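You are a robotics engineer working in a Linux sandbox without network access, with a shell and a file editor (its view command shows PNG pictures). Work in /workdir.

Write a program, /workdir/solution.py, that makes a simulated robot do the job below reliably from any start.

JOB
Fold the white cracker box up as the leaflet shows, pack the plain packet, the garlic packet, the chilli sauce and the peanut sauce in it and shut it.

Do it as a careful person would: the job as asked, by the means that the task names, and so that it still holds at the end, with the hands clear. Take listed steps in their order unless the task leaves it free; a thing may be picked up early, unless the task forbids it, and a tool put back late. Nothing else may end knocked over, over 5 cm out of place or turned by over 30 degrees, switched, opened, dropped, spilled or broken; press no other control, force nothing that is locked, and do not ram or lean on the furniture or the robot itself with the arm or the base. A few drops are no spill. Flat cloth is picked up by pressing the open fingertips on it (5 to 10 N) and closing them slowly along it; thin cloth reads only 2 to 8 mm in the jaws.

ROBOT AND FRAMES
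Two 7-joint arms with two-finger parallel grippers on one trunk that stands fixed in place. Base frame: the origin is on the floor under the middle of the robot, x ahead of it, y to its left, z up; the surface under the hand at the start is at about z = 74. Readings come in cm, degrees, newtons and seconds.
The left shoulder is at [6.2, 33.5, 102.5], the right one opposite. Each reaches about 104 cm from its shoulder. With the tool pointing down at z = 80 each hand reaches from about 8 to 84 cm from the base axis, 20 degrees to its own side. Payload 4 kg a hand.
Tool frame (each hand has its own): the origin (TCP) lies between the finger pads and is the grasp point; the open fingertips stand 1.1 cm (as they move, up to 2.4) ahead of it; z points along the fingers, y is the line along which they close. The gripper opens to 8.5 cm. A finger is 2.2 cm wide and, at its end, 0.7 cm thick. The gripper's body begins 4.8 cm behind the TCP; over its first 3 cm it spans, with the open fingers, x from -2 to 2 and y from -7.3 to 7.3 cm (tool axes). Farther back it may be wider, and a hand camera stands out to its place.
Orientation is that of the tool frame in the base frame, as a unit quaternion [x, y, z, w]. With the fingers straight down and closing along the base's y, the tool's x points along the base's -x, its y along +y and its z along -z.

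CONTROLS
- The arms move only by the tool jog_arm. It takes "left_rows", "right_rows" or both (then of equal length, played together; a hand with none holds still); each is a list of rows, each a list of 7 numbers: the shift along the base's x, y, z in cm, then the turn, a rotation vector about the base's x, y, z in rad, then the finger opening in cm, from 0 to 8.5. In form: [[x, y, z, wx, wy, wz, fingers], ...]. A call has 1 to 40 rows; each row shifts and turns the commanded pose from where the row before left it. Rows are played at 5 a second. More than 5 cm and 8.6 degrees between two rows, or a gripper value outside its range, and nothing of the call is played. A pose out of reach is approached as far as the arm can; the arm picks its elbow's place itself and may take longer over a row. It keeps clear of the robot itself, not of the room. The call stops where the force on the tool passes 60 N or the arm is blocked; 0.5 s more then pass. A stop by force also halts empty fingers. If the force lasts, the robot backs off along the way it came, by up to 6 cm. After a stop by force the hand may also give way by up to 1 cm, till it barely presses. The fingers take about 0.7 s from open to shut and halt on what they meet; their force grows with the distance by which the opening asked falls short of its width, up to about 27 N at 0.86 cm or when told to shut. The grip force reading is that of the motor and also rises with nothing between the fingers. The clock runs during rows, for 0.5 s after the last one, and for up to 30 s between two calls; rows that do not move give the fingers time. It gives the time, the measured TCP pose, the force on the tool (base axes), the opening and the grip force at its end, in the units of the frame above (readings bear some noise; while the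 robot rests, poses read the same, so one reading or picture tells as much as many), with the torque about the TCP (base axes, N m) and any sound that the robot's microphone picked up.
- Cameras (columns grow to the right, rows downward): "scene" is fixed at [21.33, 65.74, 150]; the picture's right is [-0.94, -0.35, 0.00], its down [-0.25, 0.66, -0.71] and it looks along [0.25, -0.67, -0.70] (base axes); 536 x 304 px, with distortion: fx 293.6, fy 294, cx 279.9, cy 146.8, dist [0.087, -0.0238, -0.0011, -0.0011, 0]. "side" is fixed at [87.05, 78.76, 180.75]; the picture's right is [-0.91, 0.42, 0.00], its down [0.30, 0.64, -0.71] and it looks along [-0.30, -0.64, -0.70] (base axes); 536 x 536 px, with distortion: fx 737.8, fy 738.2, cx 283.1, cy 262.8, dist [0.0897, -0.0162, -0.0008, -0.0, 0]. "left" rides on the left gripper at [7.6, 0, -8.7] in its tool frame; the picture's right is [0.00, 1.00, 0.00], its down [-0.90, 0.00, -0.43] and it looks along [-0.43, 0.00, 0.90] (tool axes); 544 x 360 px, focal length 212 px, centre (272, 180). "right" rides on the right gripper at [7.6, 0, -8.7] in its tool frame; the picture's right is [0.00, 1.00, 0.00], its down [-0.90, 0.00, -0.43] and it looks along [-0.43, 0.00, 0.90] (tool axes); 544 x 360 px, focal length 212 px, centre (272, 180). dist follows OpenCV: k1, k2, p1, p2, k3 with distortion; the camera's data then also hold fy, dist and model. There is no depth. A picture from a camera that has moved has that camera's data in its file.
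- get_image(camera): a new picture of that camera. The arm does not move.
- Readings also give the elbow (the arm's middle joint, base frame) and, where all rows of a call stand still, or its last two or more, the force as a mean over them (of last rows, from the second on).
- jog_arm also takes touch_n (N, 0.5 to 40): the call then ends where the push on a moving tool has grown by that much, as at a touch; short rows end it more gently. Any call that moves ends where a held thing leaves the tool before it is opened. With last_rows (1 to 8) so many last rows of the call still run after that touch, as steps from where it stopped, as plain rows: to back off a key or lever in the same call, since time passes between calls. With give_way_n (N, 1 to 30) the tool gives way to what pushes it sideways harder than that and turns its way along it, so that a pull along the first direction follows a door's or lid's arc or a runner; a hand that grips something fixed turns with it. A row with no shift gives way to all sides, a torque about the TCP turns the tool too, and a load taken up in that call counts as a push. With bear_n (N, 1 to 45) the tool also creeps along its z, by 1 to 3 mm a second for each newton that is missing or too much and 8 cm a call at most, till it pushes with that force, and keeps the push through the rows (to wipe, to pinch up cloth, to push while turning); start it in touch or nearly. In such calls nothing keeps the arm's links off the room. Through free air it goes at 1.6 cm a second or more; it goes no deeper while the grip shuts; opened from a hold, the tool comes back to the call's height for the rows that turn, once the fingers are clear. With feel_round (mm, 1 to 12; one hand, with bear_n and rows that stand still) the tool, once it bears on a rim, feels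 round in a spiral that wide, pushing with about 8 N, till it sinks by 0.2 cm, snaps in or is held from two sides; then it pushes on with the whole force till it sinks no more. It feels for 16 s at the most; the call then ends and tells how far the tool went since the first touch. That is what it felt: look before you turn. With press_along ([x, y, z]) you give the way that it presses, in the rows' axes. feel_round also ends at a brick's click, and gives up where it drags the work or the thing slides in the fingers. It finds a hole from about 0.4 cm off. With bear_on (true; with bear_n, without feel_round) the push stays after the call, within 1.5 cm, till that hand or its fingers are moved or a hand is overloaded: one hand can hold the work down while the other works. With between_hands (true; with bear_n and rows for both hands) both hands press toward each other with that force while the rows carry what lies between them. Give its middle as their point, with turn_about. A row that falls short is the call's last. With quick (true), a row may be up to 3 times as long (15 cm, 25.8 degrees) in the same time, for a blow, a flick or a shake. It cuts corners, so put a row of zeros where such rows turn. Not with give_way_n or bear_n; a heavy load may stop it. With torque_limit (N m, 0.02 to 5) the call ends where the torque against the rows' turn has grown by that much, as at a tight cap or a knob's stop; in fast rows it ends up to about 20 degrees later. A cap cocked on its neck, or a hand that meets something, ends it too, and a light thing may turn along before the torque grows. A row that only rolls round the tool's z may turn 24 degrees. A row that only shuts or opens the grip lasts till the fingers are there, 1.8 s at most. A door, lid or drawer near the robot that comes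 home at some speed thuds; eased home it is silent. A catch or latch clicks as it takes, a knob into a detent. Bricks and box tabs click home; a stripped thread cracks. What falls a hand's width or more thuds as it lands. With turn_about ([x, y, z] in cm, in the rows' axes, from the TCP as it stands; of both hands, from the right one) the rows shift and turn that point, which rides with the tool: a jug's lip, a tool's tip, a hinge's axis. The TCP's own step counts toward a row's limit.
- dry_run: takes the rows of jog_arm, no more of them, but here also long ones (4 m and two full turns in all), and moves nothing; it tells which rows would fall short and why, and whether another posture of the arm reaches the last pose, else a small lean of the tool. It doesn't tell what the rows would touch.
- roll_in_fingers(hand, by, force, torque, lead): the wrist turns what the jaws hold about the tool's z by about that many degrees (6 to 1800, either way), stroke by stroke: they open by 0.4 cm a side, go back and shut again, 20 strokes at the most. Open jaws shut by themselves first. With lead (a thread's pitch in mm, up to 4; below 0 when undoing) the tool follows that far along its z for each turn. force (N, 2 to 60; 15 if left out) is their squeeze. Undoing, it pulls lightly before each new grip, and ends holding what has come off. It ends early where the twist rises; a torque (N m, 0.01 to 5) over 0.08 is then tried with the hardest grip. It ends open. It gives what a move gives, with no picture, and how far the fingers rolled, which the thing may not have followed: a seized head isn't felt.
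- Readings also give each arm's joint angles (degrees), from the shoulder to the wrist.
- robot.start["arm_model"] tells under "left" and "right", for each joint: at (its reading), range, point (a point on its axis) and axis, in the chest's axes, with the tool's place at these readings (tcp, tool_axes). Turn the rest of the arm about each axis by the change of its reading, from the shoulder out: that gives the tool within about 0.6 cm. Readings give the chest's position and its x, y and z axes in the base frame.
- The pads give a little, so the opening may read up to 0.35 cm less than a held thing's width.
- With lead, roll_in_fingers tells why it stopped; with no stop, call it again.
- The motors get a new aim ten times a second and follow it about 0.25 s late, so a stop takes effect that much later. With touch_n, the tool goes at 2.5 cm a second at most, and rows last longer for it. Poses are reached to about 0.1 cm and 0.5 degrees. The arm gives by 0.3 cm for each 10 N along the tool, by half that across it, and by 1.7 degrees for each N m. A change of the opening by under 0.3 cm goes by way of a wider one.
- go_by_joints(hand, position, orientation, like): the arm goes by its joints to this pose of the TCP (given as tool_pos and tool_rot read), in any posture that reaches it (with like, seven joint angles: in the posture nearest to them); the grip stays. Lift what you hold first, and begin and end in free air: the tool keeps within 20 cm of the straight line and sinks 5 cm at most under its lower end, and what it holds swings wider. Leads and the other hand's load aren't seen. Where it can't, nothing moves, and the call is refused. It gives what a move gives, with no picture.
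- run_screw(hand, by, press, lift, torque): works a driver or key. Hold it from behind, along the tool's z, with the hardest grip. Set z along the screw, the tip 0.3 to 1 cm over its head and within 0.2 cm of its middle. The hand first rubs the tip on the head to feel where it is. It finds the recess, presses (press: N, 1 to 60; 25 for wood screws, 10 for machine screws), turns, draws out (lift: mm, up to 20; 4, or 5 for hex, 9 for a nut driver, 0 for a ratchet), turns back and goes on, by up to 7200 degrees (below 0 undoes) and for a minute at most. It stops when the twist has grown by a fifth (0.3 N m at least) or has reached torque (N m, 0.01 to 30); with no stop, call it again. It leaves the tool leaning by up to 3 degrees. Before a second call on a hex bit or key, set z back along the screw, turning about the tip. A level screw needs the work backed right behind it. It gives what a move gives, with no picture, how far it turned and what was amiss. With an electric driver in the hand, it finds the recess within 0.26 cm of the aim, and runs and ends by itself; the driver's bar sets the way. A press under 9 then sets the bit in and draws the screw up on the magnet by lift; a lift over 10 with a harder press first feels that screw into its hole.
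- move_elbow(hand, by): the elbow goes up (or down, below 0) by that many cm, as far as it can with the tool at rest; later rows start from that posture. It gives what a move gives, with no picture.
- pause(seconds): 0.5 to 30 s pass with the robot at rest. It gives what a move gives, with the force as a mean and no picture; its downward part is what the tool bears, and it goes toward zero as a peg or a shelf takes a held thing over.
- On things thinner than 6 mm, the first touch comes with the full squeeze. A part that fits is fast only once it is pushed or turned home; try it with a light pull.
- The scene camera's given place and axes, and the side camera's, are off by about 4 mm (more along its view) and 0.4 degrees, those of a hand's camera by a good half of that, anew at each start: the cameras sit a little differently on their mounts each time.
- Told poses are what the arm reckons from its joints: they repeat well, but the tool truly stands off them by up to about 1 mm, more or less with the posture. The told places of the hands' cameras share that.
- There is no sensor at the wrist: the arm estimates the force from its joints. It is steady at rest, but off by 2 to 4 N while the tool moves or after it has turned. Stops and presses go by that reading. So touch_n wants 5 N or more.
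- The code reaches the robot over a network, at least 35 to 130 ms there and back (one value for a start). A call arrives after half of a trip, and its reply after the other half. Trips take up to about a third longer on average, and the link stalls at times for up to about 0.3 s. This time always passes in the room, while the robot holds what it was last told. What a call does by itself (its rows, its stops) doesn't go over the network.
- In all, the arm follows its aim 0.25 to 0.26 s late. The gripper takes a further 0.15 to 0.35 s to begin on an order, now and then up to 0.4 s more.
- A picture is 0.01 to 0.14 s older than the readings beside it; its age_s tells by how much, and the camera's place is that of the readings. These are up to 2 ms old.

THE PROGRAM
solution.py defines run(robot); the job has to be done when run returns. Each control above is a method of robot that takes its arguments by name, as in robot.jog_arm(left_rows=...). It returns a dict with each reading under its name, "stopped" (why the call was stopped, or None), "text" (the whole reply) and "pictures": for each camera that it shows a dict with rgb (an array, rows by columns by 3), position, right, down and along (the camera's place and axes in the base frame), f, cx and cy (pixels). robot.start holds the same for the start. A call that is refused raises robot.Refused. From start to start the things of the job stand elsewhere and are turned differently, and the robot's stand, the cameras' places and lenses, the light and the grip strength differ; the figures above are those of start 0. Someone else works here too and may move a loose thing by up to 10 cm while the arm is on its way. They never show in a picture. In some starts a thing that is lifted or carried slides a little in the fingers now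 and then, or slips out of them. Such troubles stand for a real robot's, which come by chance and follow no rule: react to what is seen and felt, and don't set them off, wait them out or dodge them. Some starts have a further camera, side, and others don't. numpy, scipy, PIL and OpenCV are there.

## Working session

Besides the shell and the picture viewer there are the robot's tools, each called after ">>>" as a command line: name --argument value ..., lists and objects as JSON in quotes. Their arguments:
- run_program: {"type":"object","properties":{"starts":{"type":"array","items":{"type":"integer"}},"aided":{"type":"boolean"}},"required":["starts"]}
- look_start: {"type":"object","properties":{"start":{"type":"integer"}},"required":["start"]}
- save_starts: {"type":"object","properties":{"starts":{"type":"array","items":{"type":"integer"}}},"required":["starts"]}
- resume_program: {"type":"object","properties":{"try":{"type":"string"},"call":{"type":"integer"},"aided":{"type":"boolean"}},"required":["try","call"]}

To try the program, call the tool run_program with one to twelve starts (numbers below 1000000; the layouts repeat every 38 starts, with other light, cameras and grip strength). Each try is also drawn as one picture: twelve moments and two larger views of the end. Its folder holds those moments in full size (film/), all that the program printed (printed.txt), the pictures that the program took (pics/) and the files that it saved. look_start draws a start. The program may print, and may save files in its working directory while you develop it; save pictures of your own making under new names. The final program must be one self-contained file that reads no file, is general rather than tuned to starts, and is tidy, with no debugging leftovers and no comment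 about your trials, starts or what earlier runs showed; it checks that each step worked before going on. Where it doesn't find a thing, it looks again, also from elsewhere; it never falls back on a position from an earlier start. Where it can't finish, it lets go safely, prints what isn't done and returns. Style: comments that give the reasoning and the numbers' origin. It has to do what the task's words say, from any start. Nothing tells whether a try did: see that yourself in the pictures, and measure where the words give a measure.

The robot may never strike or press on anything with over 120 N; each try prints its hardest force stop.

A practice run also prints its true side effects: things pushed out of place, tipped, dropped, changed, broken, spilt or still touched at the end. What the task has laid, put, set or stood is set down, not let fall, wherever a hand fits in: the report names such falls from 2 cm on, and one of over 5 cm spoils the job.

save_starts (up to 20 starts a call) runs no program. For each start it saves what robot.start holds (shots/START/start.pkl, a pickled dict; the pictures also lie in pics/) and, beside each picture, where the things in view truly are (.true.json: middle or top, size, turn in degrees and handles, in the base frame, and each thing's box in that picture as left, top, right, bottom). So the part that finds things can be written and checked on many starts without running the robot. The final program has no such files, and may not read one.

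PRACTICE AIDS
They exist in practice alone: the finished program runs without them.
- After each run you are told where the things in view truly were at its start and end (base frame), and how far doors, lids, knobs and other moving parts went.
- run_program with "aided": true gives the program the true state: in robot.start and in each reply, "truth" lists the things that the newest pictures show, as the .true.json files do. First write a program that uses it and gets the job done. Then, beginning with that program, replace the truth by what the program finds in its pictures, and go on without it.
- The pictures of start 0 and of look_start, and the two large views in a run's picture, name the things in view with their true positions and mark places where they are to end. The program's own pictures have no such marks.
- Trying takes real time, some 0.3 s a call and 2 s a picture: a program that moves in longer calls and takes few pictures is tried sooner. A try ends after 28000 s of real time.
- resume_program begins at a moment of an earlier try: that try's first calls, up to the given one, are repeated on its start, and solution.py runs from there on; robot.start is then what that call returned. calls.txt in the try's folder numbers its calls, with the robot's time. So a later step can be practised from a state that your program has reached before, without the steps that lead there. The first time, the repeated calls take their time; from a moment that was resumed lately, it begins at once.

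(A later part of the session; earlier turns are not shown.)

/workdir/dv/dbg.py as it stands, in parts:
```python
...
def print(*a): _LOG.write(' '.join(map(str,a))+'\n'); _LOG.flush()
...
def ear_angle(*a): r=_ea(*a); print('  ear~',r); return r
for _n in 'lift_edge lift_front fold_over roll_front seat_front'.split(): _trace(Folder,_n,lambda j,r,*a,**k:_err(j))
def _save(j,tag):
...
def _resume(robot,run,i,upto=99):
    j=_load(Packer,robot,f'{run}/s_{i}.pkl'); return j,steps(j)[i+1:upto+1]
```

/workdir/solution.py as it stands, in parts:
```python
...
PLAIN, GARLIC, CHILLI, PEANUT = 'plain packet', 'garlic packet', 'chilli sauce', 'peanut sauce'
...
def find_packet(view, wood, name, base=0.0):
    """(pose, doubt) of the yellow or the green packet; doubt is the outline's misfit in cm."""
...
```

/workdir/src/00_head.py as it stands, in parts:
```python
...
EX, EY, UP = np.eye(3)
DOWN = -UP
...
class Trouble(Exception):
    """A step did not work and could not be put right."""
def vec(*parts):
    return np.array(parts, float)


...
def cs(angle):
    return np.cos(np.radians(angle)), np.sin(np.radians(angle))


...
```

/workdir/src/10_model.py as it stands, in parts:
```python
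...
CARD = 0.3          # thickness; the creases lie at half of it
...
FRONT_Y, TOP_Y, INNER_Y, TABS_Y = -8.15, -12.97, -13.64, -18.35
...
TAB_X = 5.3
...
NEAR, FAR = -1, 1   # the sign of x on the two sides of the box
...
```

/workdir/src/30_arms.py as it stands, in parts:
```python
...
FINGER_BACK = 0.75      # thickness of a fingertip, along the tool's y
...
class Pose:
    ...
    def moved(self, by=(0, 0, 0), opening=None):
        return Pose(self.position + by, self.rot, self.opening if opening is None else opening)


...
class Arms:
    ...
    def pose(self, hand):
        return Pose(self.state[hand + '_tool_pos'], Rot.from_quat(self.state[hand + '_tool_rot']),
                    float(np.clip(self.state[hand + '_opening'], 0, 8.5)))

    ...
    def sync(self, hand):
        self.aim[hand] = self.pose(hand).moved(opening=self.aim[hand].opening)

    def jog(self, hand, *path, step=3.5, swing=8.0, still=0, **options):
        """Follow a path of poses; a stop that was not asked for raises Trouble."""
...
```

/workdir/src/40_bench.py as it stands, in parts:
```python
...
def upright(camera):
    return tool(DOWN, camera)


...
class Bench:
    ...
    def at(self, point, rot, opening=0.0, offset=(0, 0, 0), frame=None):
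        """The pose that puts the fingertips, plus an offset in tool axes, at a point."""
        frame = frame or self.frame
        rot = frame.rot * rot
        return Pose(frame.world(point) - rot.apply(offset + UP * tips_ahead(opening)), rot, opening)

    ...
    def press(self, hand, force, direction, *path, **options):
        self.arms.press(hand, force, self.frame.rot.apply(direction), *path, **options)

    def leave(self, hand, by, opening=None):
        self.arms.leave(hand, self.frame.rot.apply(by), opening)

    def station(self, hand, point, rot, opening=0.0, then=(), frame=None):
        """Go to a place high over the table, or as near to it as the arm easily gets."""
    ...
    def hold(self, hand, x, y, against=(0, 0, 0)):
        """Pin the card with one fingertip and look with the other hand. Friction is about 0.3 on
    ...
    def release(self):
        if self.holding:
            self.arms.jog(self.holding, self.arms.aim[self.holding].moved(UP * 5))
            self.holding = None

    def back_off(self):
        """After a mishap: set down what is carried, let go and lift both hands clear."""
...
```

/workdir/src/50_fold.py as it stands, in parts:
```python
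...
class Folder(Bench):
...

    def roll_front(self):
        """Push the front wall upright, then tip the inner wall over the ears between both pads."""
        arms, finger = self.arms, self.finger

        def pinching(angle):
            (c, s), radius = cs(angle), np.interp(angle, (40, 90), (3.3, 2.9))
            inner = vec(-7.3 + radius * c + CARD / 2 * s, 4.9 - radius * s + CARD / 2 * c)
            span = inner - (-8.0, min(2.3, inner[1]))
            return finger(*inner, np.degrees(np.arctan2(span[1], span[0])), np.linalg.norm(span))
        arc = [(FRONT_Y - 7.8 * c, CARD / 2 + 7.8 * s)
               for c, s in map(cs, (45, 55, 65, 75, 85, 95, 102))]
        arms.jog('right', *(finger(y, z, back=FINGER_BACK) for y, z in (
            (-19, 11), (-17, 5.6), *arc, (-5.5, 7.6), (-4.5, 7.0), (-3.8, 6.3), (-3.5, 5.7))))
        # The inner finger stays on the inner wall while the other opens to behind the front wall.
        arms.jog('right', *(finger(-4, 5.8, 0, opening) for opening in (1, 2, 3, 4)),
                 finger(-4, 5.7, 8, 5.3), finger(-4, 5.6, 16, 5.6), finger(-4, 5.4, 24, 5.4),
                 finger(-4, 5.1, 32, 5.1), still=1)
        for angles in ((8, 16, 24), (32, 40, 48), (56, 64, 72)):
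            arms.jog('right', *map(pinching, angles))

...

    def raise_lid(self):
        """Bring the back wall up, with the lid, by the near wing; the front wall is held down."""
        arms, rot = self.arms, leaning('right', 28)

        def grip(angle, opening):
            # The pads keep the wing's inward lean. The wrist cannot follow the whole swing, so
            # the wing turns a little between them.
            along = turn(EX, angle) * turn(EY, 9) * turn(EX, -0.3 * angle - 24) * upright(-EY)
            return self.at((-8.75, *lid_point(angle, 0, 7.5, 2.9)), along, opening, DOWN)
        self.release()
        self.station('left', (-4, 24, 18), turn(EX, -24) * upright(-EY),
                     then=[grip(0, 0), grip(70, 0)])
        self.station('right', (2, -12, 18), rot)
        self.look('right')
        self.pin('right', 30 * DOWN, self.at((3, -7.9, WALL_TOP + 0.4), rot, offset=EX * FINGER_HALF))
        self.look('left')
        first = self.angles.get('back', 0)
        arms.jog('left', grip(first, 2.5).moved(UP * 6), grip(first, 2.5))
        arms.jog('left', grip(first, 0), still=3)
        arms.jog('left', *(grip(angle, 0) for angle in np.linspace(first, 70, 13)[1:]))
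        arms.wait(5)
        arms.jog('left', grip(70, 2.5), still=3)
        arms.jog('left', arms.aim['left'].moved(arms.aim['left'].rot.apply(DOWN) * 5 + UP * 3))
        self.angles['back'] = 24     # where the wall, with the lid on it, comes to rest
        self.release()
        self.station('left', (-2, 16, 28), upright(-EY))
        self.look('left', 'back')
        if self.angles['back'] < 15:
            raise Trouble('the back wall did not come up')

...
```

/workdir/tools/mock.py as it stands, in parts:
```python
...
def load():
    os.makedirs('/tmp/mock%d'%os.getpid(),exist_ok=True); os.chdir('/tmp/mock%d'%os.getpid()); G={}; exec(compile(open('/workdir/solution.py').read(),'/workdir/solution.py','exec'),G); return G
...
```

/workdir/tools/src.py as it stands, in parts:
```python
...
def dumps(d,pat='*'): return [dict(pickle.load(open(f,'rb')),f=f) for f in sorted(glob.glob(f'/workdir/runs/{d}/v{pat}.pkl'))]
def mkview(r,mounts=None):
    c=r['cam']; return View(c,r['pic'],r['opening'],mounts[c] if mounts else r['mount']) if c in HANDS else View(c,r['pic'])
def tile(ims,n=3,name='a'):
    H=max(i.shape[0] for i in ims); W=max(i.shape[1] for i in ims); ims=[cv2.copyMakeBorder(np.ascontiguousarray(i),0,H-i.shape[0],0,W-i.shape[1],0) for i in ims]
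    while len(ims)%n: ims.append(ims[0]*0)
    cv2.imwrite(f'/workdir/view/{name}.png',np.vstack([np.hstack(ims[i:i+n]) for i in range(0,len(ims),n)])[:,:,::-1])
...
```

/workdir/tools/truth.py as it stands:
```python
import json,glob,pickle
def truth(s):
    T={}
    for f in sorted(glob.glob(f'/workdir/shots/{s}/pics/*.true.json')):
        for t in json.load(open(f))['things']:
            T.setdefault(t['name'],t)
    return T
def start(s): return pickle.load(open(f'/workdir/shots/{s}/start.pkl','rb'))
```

```bash
cd /workdir && export OMP_NUM_THREADS=1 OPENBLAS_NUM_THREADS=1 && grep -h "heard" runs/05*/log.txt | sed -E 's/.*heard/heard/' | sort | uniq -c; python3 - <<'EOF'
s=open('src/50_fold.py').read()
a=s.index("    def roll_front(self):"); b=s.index("    def raise_lid(self):")
new='''    def tip_front(self):
        """Push the front upright and on, till the inner wall lies level under the fingertips."""
        finger = self.finger
        arc = [(FRONT_Y - 7.8 * c, CARD / 2 + 7.8 * s)
               for c, s in map(cs, (45, 55, 65, 75, 85, 95, 102))]
        self.arms.jog('right', *(finger(y, z, back=FINGER_BACK) for y, z in (
            (-19, 11), (-17, 5.6), *arc, (-5.5, 7.6), (-4.5, 7.0), (-3.8, 6.3), (-3.5, 5.7))))
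        # The inner finger stays on the inner wall. The other one has to be out beyond the front
        # wall, however late the gripper is, before the hand leans and takes it down.
        self.arms.jog('right', *(finger(-4.2, 5.8, 0, opening) for opening in np.arange(1, 12) / 2),
                      still=3)
        self.arms.jog('right', finger(-4.2, 5.7, 8, 5.6), finger(-4.1, 5.6, 16, 5.6),
                      finger(-4, 5.4, 24, 5.4))

    def catch_front(self):
        """A front that has sprung back is bent like a hook: the open hand goes round it."""
        def behind_wall(y, z, lean):
            return self.finger(*(vec(y, z) + 8.5 * vec(*cs(lean))), lean, 8.5)
        self.arms.jog('right', behind_wall(-12.8, 11, 10), still=4)
        self.arms.jog('right', behind_wall(-12.8, 2.2, 10), behind_wall(-8.5, 2.6, 10),
                      behind_wall(-8.3, 3.4, 30), step=1.0)
        self.arms.jog('right', self.finger(-3.6, 6.3, 32, 5.6), step=0.4, still=3)

    def roll_front(self):
        """Tip the inner wall down over the ears, between both pads."""
        def pinching(angle):
            (c, s), radius = cs(angle), np.interp(angle, (40, 90), (3.3, 2.9))
            inner = vec(-7.3 + radius * c + CARD / 2 * s, 4.9 - radius * s + CARD / 2 * c)
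            span = inner - (-8.0, min(2.3, inner[1]))
            return self.finger(*inner, np.degrees(np.arctan2(span[1], span[0])), np.hypot(*span))
        self.arms.jog('right', self.finger(-4, 5.1, 32, 5.1), still=1)
        for angles in ((8, 16, 24), (32, 40, 48), (56, 64, 72)):
            self.arms.jog('right', *map(pinching, angles))

    def seat_front(self, x):
        """Only a pinch close to the floor brings the tabs over their slots; a push sinks them."""
        arms, finger, rot = self.arms, self.finger, upright(EX)
        arms.jog('right', finger(-5, 1.8, 0, 3.3, x=x), finger(-5, 0.6, 0, 3.3, x=x), still=1)
        arms.jog('right', finger(-6.2, 0.55, 0, 2.1, x=x), still=2)
        # The tabs scrape over the floor till the creases have crept; a pull upwards eases them.
        for y, z in zip([-7.7] * 5 + [-8, -8.3, -8.3], [0.5, 0.5, 0.6, 0.75] + [0.9] * 4):
            arms.jog('right', finger(y, z, x=x), still=6)
            layers = arms.pose('right').opening / CARD
            if layers < 3.8:
                break
        arms.jog('right', arms.aim['right'].moved(opening=3), still=3)
        arms.jog('right', arms.aim['right'].moved(UP * 8.5))
        if layers < 2:
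            raise Trouble('the fingers missed the inner wall')
        self.angles.update(front=50, top=56, inner=45)  # should it spring back
        if layers > 5:
            raise Trouble('the inner wall has jammed')
        arms.jog('right', self.at((x, -7.7, 8), rot), self.at((x, -7.7, 5.8), rot), still=3)
        self.press('right', 30, DOWN, still=10)
        self.leave('right', UP * 4)

    def lock_front(self):
        """Roll the front wall over the ears till both its tabs have clicked into the floor."""
        arms = self.arms
        if self.attempt:
            self.station('right', (0, -19, 19), upright(EX))
            self.hold('left', 0, 3)
        else:
            arms.heard = ''
        if 'click' not in arms.heard:
            self.catch_front() if self.angles.get('inner') else self.tip_front()
            self.roll_front()
            self.seat_front(0)
        for x in (-TAB_X, TAB_X):
            if arms.heard.count('click') == 1:
                arms.jog('right', self.finger(-4.5, 8, 0, 5, x=x), self.finger(-4.5, 3, 0, 5, x=x))
                self.seat_front(x)
        if arms.heard.count('click') < 2:
            raise Trouble('the tabs did not click into their slots')
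        locked = ['front', 'top', 'inner'] + [(name, s) for s in (NEAR, FAR)
                                              for name in ('side', 'front ear')]
        self.angles.update(dict.fromkeys(locked, 90.0))
        self.springy -= set(locked)
        self.release()

'''
open('src/50_fold.py','w').write(s[:a]+new+s[b:])
EOF
sed -i "s/'lift_edge lift_front fold_over roll_front seat_front'/'lift_edge lift_front fold_over tip_front catch_front roll_front seat_front'/" dv/dbg.py
cat > dv/e1.py <<'EOF'
def run(robot):
    j,todo=_resume(robot,'058_start9',8,9); j.angles.update(front=50,top=56,inner=45)
    j.arms.sync('right'); j.back_off(); j.attempt=1; j.lock_front()
EOF
./build e1.py
```

```text
     19 heard: click, click
```

>>> resume_program --try "058_start9" --call 155 --aided true

```text
start 9: the program ran to its end; ended at 362 s after 30 calls; force stops 0; side effects: none; picture: runs/062_start9/film.png
truly, at the start (base frame, cm): white cracker box middle [47.7, -4.5, 74.1], turned -5.0 degrees; plain packet middle [44.3, -34.2, 75.7], turned 94.0 degrees; white cracker box inside top [47.7, -4.3, 74.3], turned -5.0 degrees; garlic packet middle [60.1, -45.1, 75.7], turned 98.0 degrees; chilli sauce middle [55.9, -33.4, 75.7], turned -143.0 degrees; peanut sauce middle [69.4, -22.8, 75.7], turned -67.0 degrees; white cracker box left back ear middle [36.6, 7.1, 74.1], turned to 0.0 degrees (shut 90.0, open 0.0); white cracker box left side middle [35.7, -3.4, 74.1], turned to 0.0 degrees (shut 90.0, open 0.0); white cracker box back wall middle [48.6, 6.1, 74.1], turned to -0.0 degrees (shut 90.0, open 0.0); white cracker box left lid wing middle [38.5, 17.3, 74.1], turned to 0.0 degrees (shut 90.0, open 0.0); white cracker box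 lid middle [49.5, 16.1, 74.1], turned to 0.0 degrees (shut 90.0, open 0.0); white cracker box left front ear middle [34.7, -14.1, 74.1], turned to -0.0 degrees (shut 90.0, open 0.0); white cracker box front wall middle [46.8, -15.0, 74.1], turned to -0.0 degrees (shut 90.0, open 0.0); white cracker box wall top middle [46.5, -17.7, 74.1], turned to -0.0 degrees (shut 90.0, open 0.0); white cracker box right back ear middle [60.6, 5.0, 74.1], turned to 0.0 degrees (shut 90.0, open 0.0); white cracker box right side middle [59.7, -5.5, 74.1], turned to 0.0 degrees (shut 90.0, open 0.0)
truly, at the end (base frame, cm): white cracker box middle [45.2, -2.7, 74.1], turned -1.0 degrees; plain packet middle [44.3, -34.2, 75.7], turned 94.0 degrees; white cracker box inside top [45.2, -2.5, 74.3], turned -1.0 degrees; garlic packet middle [60.1, -45.1, 75.7], turned 98.0 degrees; chilli sauce middle [55.9, -33.4, 75.7], turned -143.0 degrees; peanut sauce middle [69.4, -22.8, 75.7], turned -67.0 degrees; white cracker box wall top middle [45.0, -10.6, 78.9], turned to 93.9 degrees (shut 90.0, open 0.0); white cracker box front wall middle [45.0, -10.9, 76.6], turned to 89.4 degrees (shut 90.0, open 0.0); white cracker box inner wall middle [45.0, -10.2, 76.5], turned to 85.3 degrees (shut 90.0, open 0.0); white cracker box back wall middle [45.3, 7.9, 74.2], turned to 0.0 degrees (shut 90.0, open 0.0); white cracker box left back ear middle [38.3, 5.4, 76.5], turned to 86.2 degrees (shut 90.0, open 0.0); white cracker box right back ear middle [52.2, 5.1, 76.5], turned to 87.9 degrees (shut 90.0, open 0.0); white cracker box right front ear middle [51.7, -10.7, 76.5], turned to 89.6 degrees (shut 90.0, open 0.0); white cracker box left front ear middle [38.3, -10.5, 76.5], turned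 to 89.6 degrees (shut 90.0, open 0.0); white cracker box left side middle [35.5, -2.6, 76.6], turned to 90.6 degrees (shut 90.0, open 0.0); white cracker box right side middle [54.8, -2.9, 76.6], turned to 90.6 degrees (shut 90.0, open 0.0)
truly, parts that move: white cracker box left back ear turns from 90 (shut) to 0 (open) degrees: 0 at the start, 0 to 86.3 on the way, 86.2 at the end; white cracker box left side turns from 90 (shut) to 0 (open) degrees: 0 at the start, 0 to 91 on the way, 90.6 at the end; white cracker box back wall turns from 90 (shut) to 0 (open) degrees: -0 at the start, -0 to 0.4 on the way, 0 at the end; white cracker box left lid wing turns from 90 (shut) to 0 (open) degrees: 0 at the start, 0 to 0 on the way, 0 at the end; white cracker box lid turns from 90 (shut) to 0 (open) degrees: 0 at the start, -0.1 to 0 on the way, -0.1 at the end; white cracker box left front ear turns from 90 (shut) to 0 (open) degrees: -0 at the start, -0 to 98.7 on the way, 89.6 at the end; white cracker box front wall turns from 90 (shut) to 0 (open) degrees: -0 at the start, -0 to 91.1 on the way, 89.4 at the end; white cracker box wall top turns from 90 (shut) to 0 (open) degrees: -0 at the start, -0 to 98.3 on the way, 93.9 at the end
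```

```bash
cd /workdir && cat $(ls -d runs/0*_start9 | tail -1)/log.txt | cut -c1-130
```

```text
150 look l e(0.2,0.2,-0.3) 56/124  LFE=88 RFE=88 LBE=86 RBE=88 FW=51 WT=56 IW=30
155 pin l(0.1,2.9,0.8) F(-2,2,42) LS=91 RS=91
156 look r e(0.2,0.3,-0.0) 112/138  
159 catch_front e(0.2,0.3,-0.0) FW=90
163 roll_front e(0.2,0.3,0.3) FW=80 IW=72
  TEXT 171 heard: click, click
172 seat_front e(0.2,0.3,-0.0) FW=89 WT=94 IW=85
```

```bash
cd /workdir && export OMP_NUM_THREADS=1 OPENBLAS_NUM_THREADS=1; for s in 10 14 16; do sed -n '/== 15 /,$p' runs/058_start$s/log.txt | grep -E "notice|plan_grip|Could" | head -4 | cut -c1-110; done; cat > tools/t12.py <<'EOF'
from src import *
import re
ims=[]
for d in ('058_start10','058_start14'):
    L=open(f'/workdir/runs/{d}/log.txt').read(); n=int(re.search(r'(\d+) notice False',L)[1])
    wood=pickle.load(open(f'/workdir/runs/{d}/s_0.pkl','rb'))['table']['colour']['right']
    r=dumps(d,'%03d_*'%n)[0]; v=mkview(r); ims.append(v.told['rgb'].copy()); print(find_packet(v,wood,GARLIC))
    w,rd,l=np.moveaxis(np.nan_to_num(v.colour-wood),-1,0); m=(rd<-.13)&(l>-1.8)&(w<-.1); ims.append(np.dstack([m*255,(rd<-.13)*255,np.isnan(v.colour[...,0])*128]).astype(np.uint8))
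    print(np.percentile(np.c_[w[rd<-.2],rd[rd<-.2],l[rd<-.2]],(5,25,50,75,95),axis=0).T)
tile(ims,2)
EOF
cd tools; python3 t12.py
```

```text
309 plan_grip garlic packet z(0.04,-0.17,-0.98) cam(0.2,-1.0,0.2) down(1.0,0.0,0.2) 
312 notice True ga err(0.3,-0.2,-0) true in box(11.3,-26.1,1.7,-80) 
314 notice True ga err(0.3,-0.2,0) true in box(11.3,-26.1,1.7,-80) 
Could not pack the garlic packet: a move of the right hand ended early: stopped in row 9 (right hand): the hel
307 plan_grip garlic packet z(0.00,0.00,-1.00) cam(0.0,-1.0,0.0) down(1.0,0.0,0.0) 
310 notice True ga err(0.0,-0.2,-0) true in box(4.6,-29.7,1.7,-89) 
312 notice False ga err(0.0,-0.2,-0) true in box(4.6,-29.7,1.7,-89) 
Could not pack the garlic packet: the garlic packet is not where it was.
304 plan_grip garlic packet z(-0.18,-0.32,-0.93) cam(0.7,0.6,-0.3) down(0.9,0.0,-0.3) 
307 notice True ga err(0.1,-0.1,-0) true in box(6.3,-36.9,1.7,36) 
309 notice True ga err(-0.6,-0.3,0) true in box(12.0,-36.0,1.7,33) 
Could not pack the garlic packet: the garlic packet has been moved.
(array([ 58.01, -38.19, -74.58]), np.float64(0.6174853924575412))
[[-0.69 -0.6  -0.56 -0.42 -0.15]
 [-0.72 -0.58 -0.37 -0.27 -0.21]
 [-0.8  -0.41 -0.19  0.02  0.19]]
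(array([ 55.37, -34.5 , -88.64]), np.float64(0.8764907022627041))
[[-0.68 -0.63 -0.59 -0.45 -0.1 ]
 [-0.69 -0.63 -0.44 -0.26 -0.21]
 [-0.82 -0.47 -0.39 -0.07  0.17]]
```

View /workdir/view/a.png

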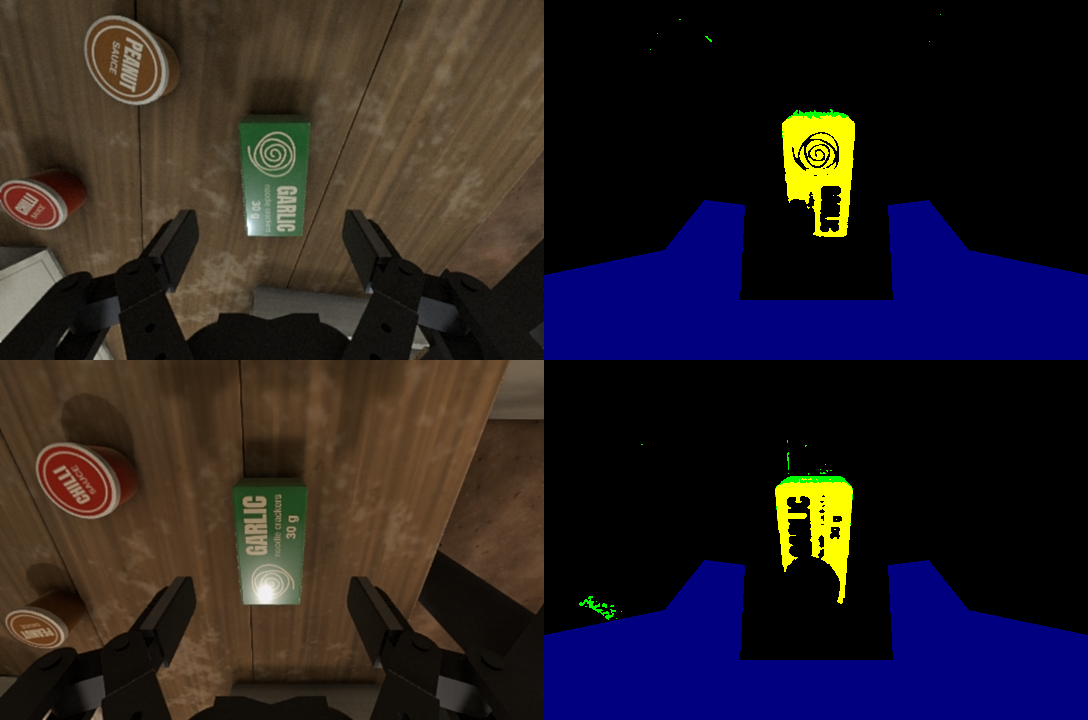

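```bash
cd /workdir && wc -l src/*.py && cat src/26_goods.py
```

```text
   68 src/00_head.py
   74 src/10_model.py
  310 src/20_vision.py
   83 src/24_table.py
   98 src/26_goods.py
  224 src/30_arms.py
  290 src/40_bench.py
  345 src/50_fold.py
  202 src/60_pack.py
   41 src/90_run.py
 1735 total


# ---------------------------------------------------------------------------------------
# The goods. Colours are (warmth, redness) less those of the wood, as read off pictures.
# ---------------------------------------------------------------------------------------

PLAIN, GARLIC, CHILLI, PEANUT = 'plain packet', 'garlic packet', 'chilli sauce', 'peanut sauce'
PACKETS, CUPS = (PLAIN, GARLIC), (CHILLI, PEANUT)
GOODS_HEIGHT = 3.4
PACKET_HALF = vec(5.0, 2.5)
CUP_RADIUS = 2.4


def packet_corners(pose, base=0.0):
    corners = [(x, y, base + z) for x in (-1, 1) for y in (-1, 1) for z in (0, GOODS_HEIGHT)]
    return Frame(*pose).world(np.array(corners) * (*PACKET_HALF, 1))


def outline(name, pose):
    """Corners of a polygon round one of the goods on the table."""
    if name in PACKETS:
        return packet_corners(pose)[[0, 2, 6, 4]]
    return Frame(*pose).world([(*vec(*cs(a)) * CUP_RADIUS, 0) for a in range(0, 360, 30)])


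def find_packet(view, wood, name, base=0.0):
    """(pose, doubt) of the yellow or the green packet; doubt is the outline's misfit in cm."""
    warmth, redness, light = np.moveaxis(np.nan_to_num(view.colour - wood), -1, 0)
    mask = (redness < -0.13) & (light > -1.8) & (warmth > 0.15 if name == PLAIN else warmth < -0.1)
    mask = cv2.morphologyEx(mask.astype(np.uint8), cv2.MORPH_OPEN, np.ones((2, 2)), anchor=(0, 0))
    mask = cv2.morphologyEx(mask, cv2.MORPH_CLOSE, np.ones((7, 7)))
    eye = view.place()[0]
    ways = np.array([cs(angle) for angle in range(0, 360, 10)]).T
    best = None, np.inf
    for contour in cv2.findContours(mask, cv2.RETR_EXTERNAL, cv2.CHAIN_APPROX_NONE)[0]:
        if cv2.contourArea(contour) < 60:
            continue
        pixels = contour[:, 0] + 0.75
        rays = view.rays(pixels)
        if rays[:, 2].max() > -0.2:
            continue
        flat = behind(eye, eye + rays, TABLE_Z + base + 0.7 * GOODS_HEIGHT)[:, :2]
        middle, (first, second), yaw = cv2.minAreaRect(flat.astype(np.float32))
        extent = (pixels @ ways).max(0)
        scale = np.linalg.norm(eye - (*middle, TABLE_Z)) / view.focal[0]

        def misses(pose):
            corners = np.nan_to_num(view.project(packet_corners(pose, base)))
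            return ((corners @ ways).max(0) - extent) * scale
        fit = least_squares(misses, (*middle, yaw + 90 * (second > first)), x_scale=(1, 1, 10),
                            loss='soft_l1', f_scale=0.2)
        doubt = np.sqrt(np.mean(fit.fun ** 2))
        if doubt < min(best[1], 1.5):
            best = vec(*fit.x[:2], wrap(fit.x[2], 180)), doubt
    return best


def find_cups(view, wood, around, span, base=0.0):
    """{name: (pose, contrast)} of the cups within `span` of a point, found by their white rims."""
    step = 0.2
    offsets = np.arange(-span, span + 0.01, step)
    grid = np.dstack(np.meshgrid(around[0] + offsets, around[1] + offsets,
                                 TABLE_Z + base + GOODS_HEIGHT, indexing='ij'))
    colour = view.at(grid) - wood
    white = (colour[..., 2] - colour[..., 0]).astype(np.float32)
    rows, columns = np.indices(white.shape, np.float32)

    def ring(values, radius):
        return np.array([cv2.remap(values, columns + np.float32(s * radius / step),
                                   rows + np.float32(c * radius / step), cv2.INTER_LINEAR,
                                   borderValue=np.nan) for c, s in map(cs, range(0, 360, 18))])
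    # On the table a rim stands out from the wood round it; in the box, from its own lid.
    rim = np.max([ring(white, CUP_RADIUS - inset) for inset in (0.05, 0.2, 0.35)], axis=0)
    rise = np.nan_to_num(rim - ring(white, CUP_RADIUS + (-0.9 if base else 0.5)))
    # A rim must stand out nearly all round, and its lid must be red or brown.
    score = np.percentile(rise, 20, axis=0)
    lid = cv2.blur(np.nan_to_num(colour, nan=-9).astype(np.float32), (13, 13))
    score[(lid[..., 0] < -0.3) | (lid[..., 1] < -0.07)] = 0
    found = {}
    while score.max() > (0.58 if base else 0.25):    # rims reach about 1.2 and 0.7
        i, j = np.unravel_index(score.argmax(), score.shape)
        apart = np.hypot(rows - i, columns - j) * step
        weight = np.clip(rise.mean(0) - 0.7 * rise[:, i, j].mean(), 0, None) * (apart < 0.8)
        middle = (grid[..., :2] * weight[..., None]).sum((0, 1)) / weight.sum()
        name = CHILLI if lid[i, j, 1] > 0.1 else PEANUT     # about 0.28 and 0.0
        found.setdefault(name, (vec(*middle, 0), score[i, j]))
        score[apart < 2 * CUP_RADIUS - 0.4] = 0
    return found


def find_goods(view, wood, around, span, base=0.0):
    """{name: pose} of the goods that a view shows whole."""
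    found = {name: pose for name, (pose, _) in find_cups(view, wood, around, span, base).items()}
    for name in PACKETS:
        pose, doubt = find_packet(view, wood, name, base)
        if doubt < 0.6:
            found[name] = pose
    return found
```

```bash
cd /workdir && cat src/60_pack.py && cat tools/t11.py
```

```text
# ---------------------------------------------------------------------------------------
# Packing.
# ---------------------------------------------------------------------------------------

# Two rows, with a finger's room between them, and clear of where wings and flap come down.
SLOTS = {PLAIN: (-2.7, 4.1), GARLIC: (-2.7, -2.6), CHILLI: (5.2, 3.5), PEANUT: (5.2, -2.7)}
GRIP_HEIGHT = 1.4   # of the fingertips above a thing's foot
GRIP_OPENING = 7.0
WORLD = Frame(0, 0, 0)


def hand_balls(opening):
    """Balls (x, y, z, radius) that cover the hand, in tool axes from between the fingertips."""
    balls = [(7.6, 0, -11.5, 3), (0, 0, -16, 4.8), (0, 0, -24, 4.8), (0, 0, -32, 6)]
    for s in (-1, 1):
        balls.append((0, s * 2.6, -10.5, 3.8))
        balls += [(x, s * (opening / 2 + out), z, radius) for x in (-0.5, 0.5)
                  for out, z, radius in ((0.3, -0.5, 0.6), (0.3, -1.7, 0.6), (0.7, -3, 1), (1.2, -5.5, 1.6))]
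    return np.array(balls)


def grip_rot(heading, pitch=0.0, roll=0.0):
    return turn(UP, heading) * turn(EX, roll) * turn(EY, pitch) * upright(EX)


class Packer(Folder):
    def within(self, pose):
        x, y, _ = self.frame.local((*pose[:2], 0))
        return abs(x) < SIDE_X and abs(y) < BACK_Y

    def inside(self, name):
        return self.within(self.goods[name])

    def foot(self, name):
        return vec(*self.goods[name][:2], CARD * self.inside(name))

    def in_slot(self, name):
        """Whether a thing lies in the box, close enough to its slot to hinder nothing."""
        if name not in self.goods:
            return False
        corners = self.frame.local(outline(name, self.goods[name]))
        off = self.frame.local((*self.goods[name][:2], 0))[:2] - SLOTS[name]
        return (np.abs(off).max() < 1.3 and np.abs(corners[:, 0]).max() < 8.6
                and corners[:, 1].min() > -6.4)

    def plan_grip(self, name):
        """(orientation for the grasp, orientation for setting down in the box's frame).

        A lean about the closing line is kept till the thing is set down. A sideways lean is not:
        the pads tilt the thing to themselves.
        """
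        arms, foot = self.arms, self.foot(name)
        point = WORLD.world(foot + UP * GRIP_HEIGHT)
        near = [rim_points(card_faces(self.frame, self.angles))[1]]
        for other in set(self.goods) - {name}:
            corners = outline(other, self.goods[other]) + UP * (GOODS_HEIGHT - 0.5)
            near += [np.linspace(a, b, 10) for a, b in zip(corners, np.roll(corners, 1, 0))]
        near, balls, room = np.concatenate(near), hand_balls(GRIP_OPENING), self.table.room(least=11)
        near = near[np.argsort(np.linalg.norm(near - point, axis=1))[:300]]
        headings = self.goods[name][2] + vec(0, 180) if name in PACKETS else range(0, 360, 15)
        options = []
        for heading in headings:
            for pitch in (0, -10, 10, -20, 20, -30, 30):
                for roll in (0, -8, 8, -16, 16):
                    rot = grip_rot(heading, pitch, roll)
                    centres = point + rot.apply(balls[:, :3])
                    gaps = np.array([
                        np.linalg.norm(centres[:, None] - near, axis=2).min(1) - 0.4,
                        self.table.frame.local(centres)[:, 1] - 1.5,
                        # The leaflet leans back, and so leaves more room higher up.
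                        room(centres) + 0.5 * (centres[:, 2] - TABLE_Z)]) - balls[:, 3]
                    stretch = arms.chain['right'].stretch(Pose(point, rot))
                    options.append((8 * (np.minimum(gaps, 0) ** 2).sum() + (pitch / 16) ** 2
                                    + (roll / 9) ** 2 + max(0, stretch - 69) ** 2, heading, pitch, roll))
        best, least = None, np.inf
        for cost, heading, pitch, roll in sorted(options)[:40]:
            if cost >= least:
                break
            rot = grip_rot(heading, pitch, roll)
            for way in (0, 180):
                twist = abs(wrap(self.frame.yaw + way - heading))
                if twist < 140:
                    down = grip_rot(way, pitch)
                    total = cost + twist / 90 + arms.posture(
                        'right', self.at(foot + UP * GRIP_HEIGHT, rot, frame=WORLD),
                        [self.at((*SLOTS[name], 2), down)])[0]
                    if total < least:
                        best, least = (rot, down), total
        if best is None:
            raise Trouble(f'the {name} is out of reach')
        return best

    def notice(self, view, name):
        """Update where the goods round one of them are; tell whether that one was seen."""
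        base = self.foot(name)[2]
        found = find_goods(view, self.table.colour['right'], self.goods[name], 14, base)
        for other, pose in found.items():
            if other == name or not self.inside(other):
                self.goods[other] = pose
        return name in found

    def pick(self, name):
        """Grasp a thing, with a last look from just above; gives the orientation to set it down."""
        arms = self.arms
        rot, down = self.plan_grip(name)
        planned, grasp = self.goods[name], self.at(self.foot(name) + UP * GRIP_HEIGHT, rot, frame=WORLD)
        self.station('right', self.foot(name) + UP * 17, rot, 8.5, frame=WORLD,
                     then=[grasp, self.at((*SLOTS[name], 2), down)])
        for height in (8, GRIP_HEIGHT):
            if not self.notice(arms.view('right'), name):
                del self.goods[name]
                raise Trouble(f'the {name} is not where it was')
            twist = wrap(self.goods[name][2] - planned[2], 180)
            if np.linalg.norm((self.goods[name] - planned)[:2]) > 2.5 or abs(twist) > 12:
                raise Trouble(f'the {name} has been moved')
            aligned = turn(UP, twist) * rot
            point = self.foot(name) + UP * GRIP_HEIGHT
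            above = point - aligned.apply(UP) * (height - GRIP_HEIGHT)
            if height > GRIP_HEIGHT:
                arms.jog('right', self.at(above, aligned, 8.5, frame=WORLD))
        arms.jog('right', self.at(point - aligned.apply(UP) * 4.5, aligned, GRIP_OPENING, frame=WORLD), still=2)
        width = 2 * (PACKET_HALF[1] if name in PACKETS else CUP_RADIUS)
        grasp = self.at(point, aligned, width, frame=WORLD)
        if arms.jog('right', grasp.moved(opening=GRIP_OPENING), step=0.5, touch_n=10):
            raise Trouble(f'a finger met something beside the {name}')
        arms.jog('right', grasp.moved(opening=width - 0.9), still=5)
        if abs(arms.pose('right').opening - width) > 0.65:
            raise Trouble(f'the {name} is not between the fingers')
        arms.carrying = True
        return down

    def carry(self, name, down):
        """Bring the thing over its slot, no higher than it takes to pass the goods and the walls."""
        arms, start = self.arms, self.arms.aim['right']
        end = self.at((*SLOTS[name], CARD + GRIP_HEIGHT), down, arms.pose('right').opening)
        spin, path = (end.rot * start.rot.inv()).as_rotvec(), []
        for share in np.linspace(0, 1, 14):
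            position = start.position + share * (end.position - start.position)
            beside = np.linalg.norm(np.maximum(np.abs(self.frame.local(position)[:2]) - (10, 8.5), 0))
            rot = Rot.from_rotvec(spin * np.clip((share - 0.25) / 0.6, 0, 1)) * start.rot
            path.append(Pose(position + UP * np.interp(beside, (7, 10), (6.4, 4.6)), rot, start.opening))
        arms.jog('right', *path, step=2.5, swing=6)
        return end.moved(opening=start.opening)

    def set_down(self, name, end):
        arms = self.arms
        if not arms.holds('right'):
            raise Trouble(f'the {name} has slipped out')
        width = arms.pose('right').opening
        arms.jog('right', end, step=0.5, touch_n=6)
        if arms.pose('right').position[2] > end.position[2] + 1.5:
            # It has met a wall or a neighbour: see whether the box is still where it was.
            arms.jog('right', end.moved(UP * 7))
            self.fit(arms.view('right'))
            end = self.carry(name, self.frame.rot.inv() * end.rot)
            arms.jog('right', end, step=0.5, touch_n=8)
        arms.carrying = False
        arms.jog('right', arms.aim['right'].moved(opening=width + 0.9), still=4)
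        self.leave('right', self.frame.rot.inv().apply(end.rot.apply(DOWN)) * 7)

    def inspect(self, *awaited):
        """See which goods lie in the box, from up to three places, as lids glare from some."""
        expected = {*awaited, *filter(self.inside, self.goods)}
        missing = set(expected)
        camera = np.sign(self.frame.rot.inv().apply(self.arms.aim['right'].rot.apply(EX))[0]) * EX
        for place in (vec(0, -1, 21), vec(0, 3, 19) - 7 * camera, vec(0, -6, 23) + 2 * camera):
            self.station('right', place, upright(camera), 8.5)
            view = self.look('right')
            found = find_goods(view, self.table.colour['right'], self.frame.origin, 10, CARD)
            found = {name: pose for name, pose in found.items()
                     if name in expected and self.within(pose)}
            self.goods.update(found)
            missing -= set(found)
            if not missing:
                break
        for name in missing:
            self.goods.pop(name, None)

    def pack(self, name):
        if self.tip('left')[1] < 25:
            self.park('left', 28)
        if self.attempt:
            self.inspect(*{name} - set(self.goods))
        if name not in self.goods:
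            self.seek([name])
        if name not in self.goods:
            raise Trouble(f'the {name} is not to be seen')
        if not self.in_slot(name):
            down = self.pick(name)
            del self.goods[name]
            self.set_down(name, self.carry(name, down))
            self.inspect(name)
        if not self.in_slot(name):
            raise Trouble(f'the {name} does not lie in its place')

    def check_goods(self):
        """The last look into the box has shown all four; one that was pushed is put back."""
        for name in SLOTS:
            if not self.in_slot(name):
                self.pack(name)
"""goods detection on run dumps"""
exec(open('/workdir/tools/src.py').read())
import os
from multiprocessing import Pool
def one(d):
    out=[]
    if not os.path.exists(f'/workdir/runs/{d}/s_0.pkl'): return out
    S=pickle.load(open(f'/workdir/runs/{d}/s_0.pkl','rb')); wood=S['table']['colour']['right']
    n14=pickle.load(open(f'/workdir/runs/{d}/s_14.pkl','rb'))['n'] if os.path.exists(f'/workdir/runs/{d}/s_14.pkl') else 9999
    for r in dumps(d,'*right'):
        k=int(r['f'].split('/v')[1][:3])
        if not(k>n14 or S['n']-1<=k<=S['n']) or r['opening']<8: continue
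        v=mkview(r)
        for n in PACKETS+CUPS:
            if n not in r['truth']: continue
            t=r['truth'][n]; c=np.array(t['centre']); px=v.project(c+vec(0,0,1.7)); base=CARD*(c[2]>75.85)
            ring=v.at((outline(n,vec(*c[:2],t['yaw']))+UP*3.4)[None])
            if not np.isfinite(ring).all() or np.linalg.norm(v.place()[0]-c)>45: continue
            if n in CUPS: g=find_cups(v,wood,c+(3.03,2.07,0),10,base).get(n)
            else:
                g=find_packet(v,wood,n,base); g=g if g[1]<0.6 else None
            out.append((n in CUPS,base>0,np.nan if g is None else np.linalg.norm(g[0][:2]-c[:2]),0 if g is None else g[1],d[4:]+'/'+str(k),n))
    return out
if __name__=='__main__':
    ds=[os.path.basename(d) for p in sys.argv[1:] for d in sorted(glob.glob(f'/workdir/runs/{p}*'))]
    R=sum(Pool(2).map(one,ds),[])
    for cup in(0,1):
        for inb in(0,1):
            e=np.array([r[2] for r in R if r[:2]==(cup,inb)]); s=np.array([r[3] for r in R if r[:2]==(cup,inb)])
            print('cup' if cup else 'packet','box' if inb else 'table',len(e),'missed',np.isnan(e).sum(),'err',np.nanpercentile(e,(50,95,100)),'score',np.percentile(s[s>0],(0,5,50)),[f'{r[4]}{r[5][:2]}:{r[2]:.1f}' for r in R if r[:2]==(cup,inb) and not r[2]<.7][:9])
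```

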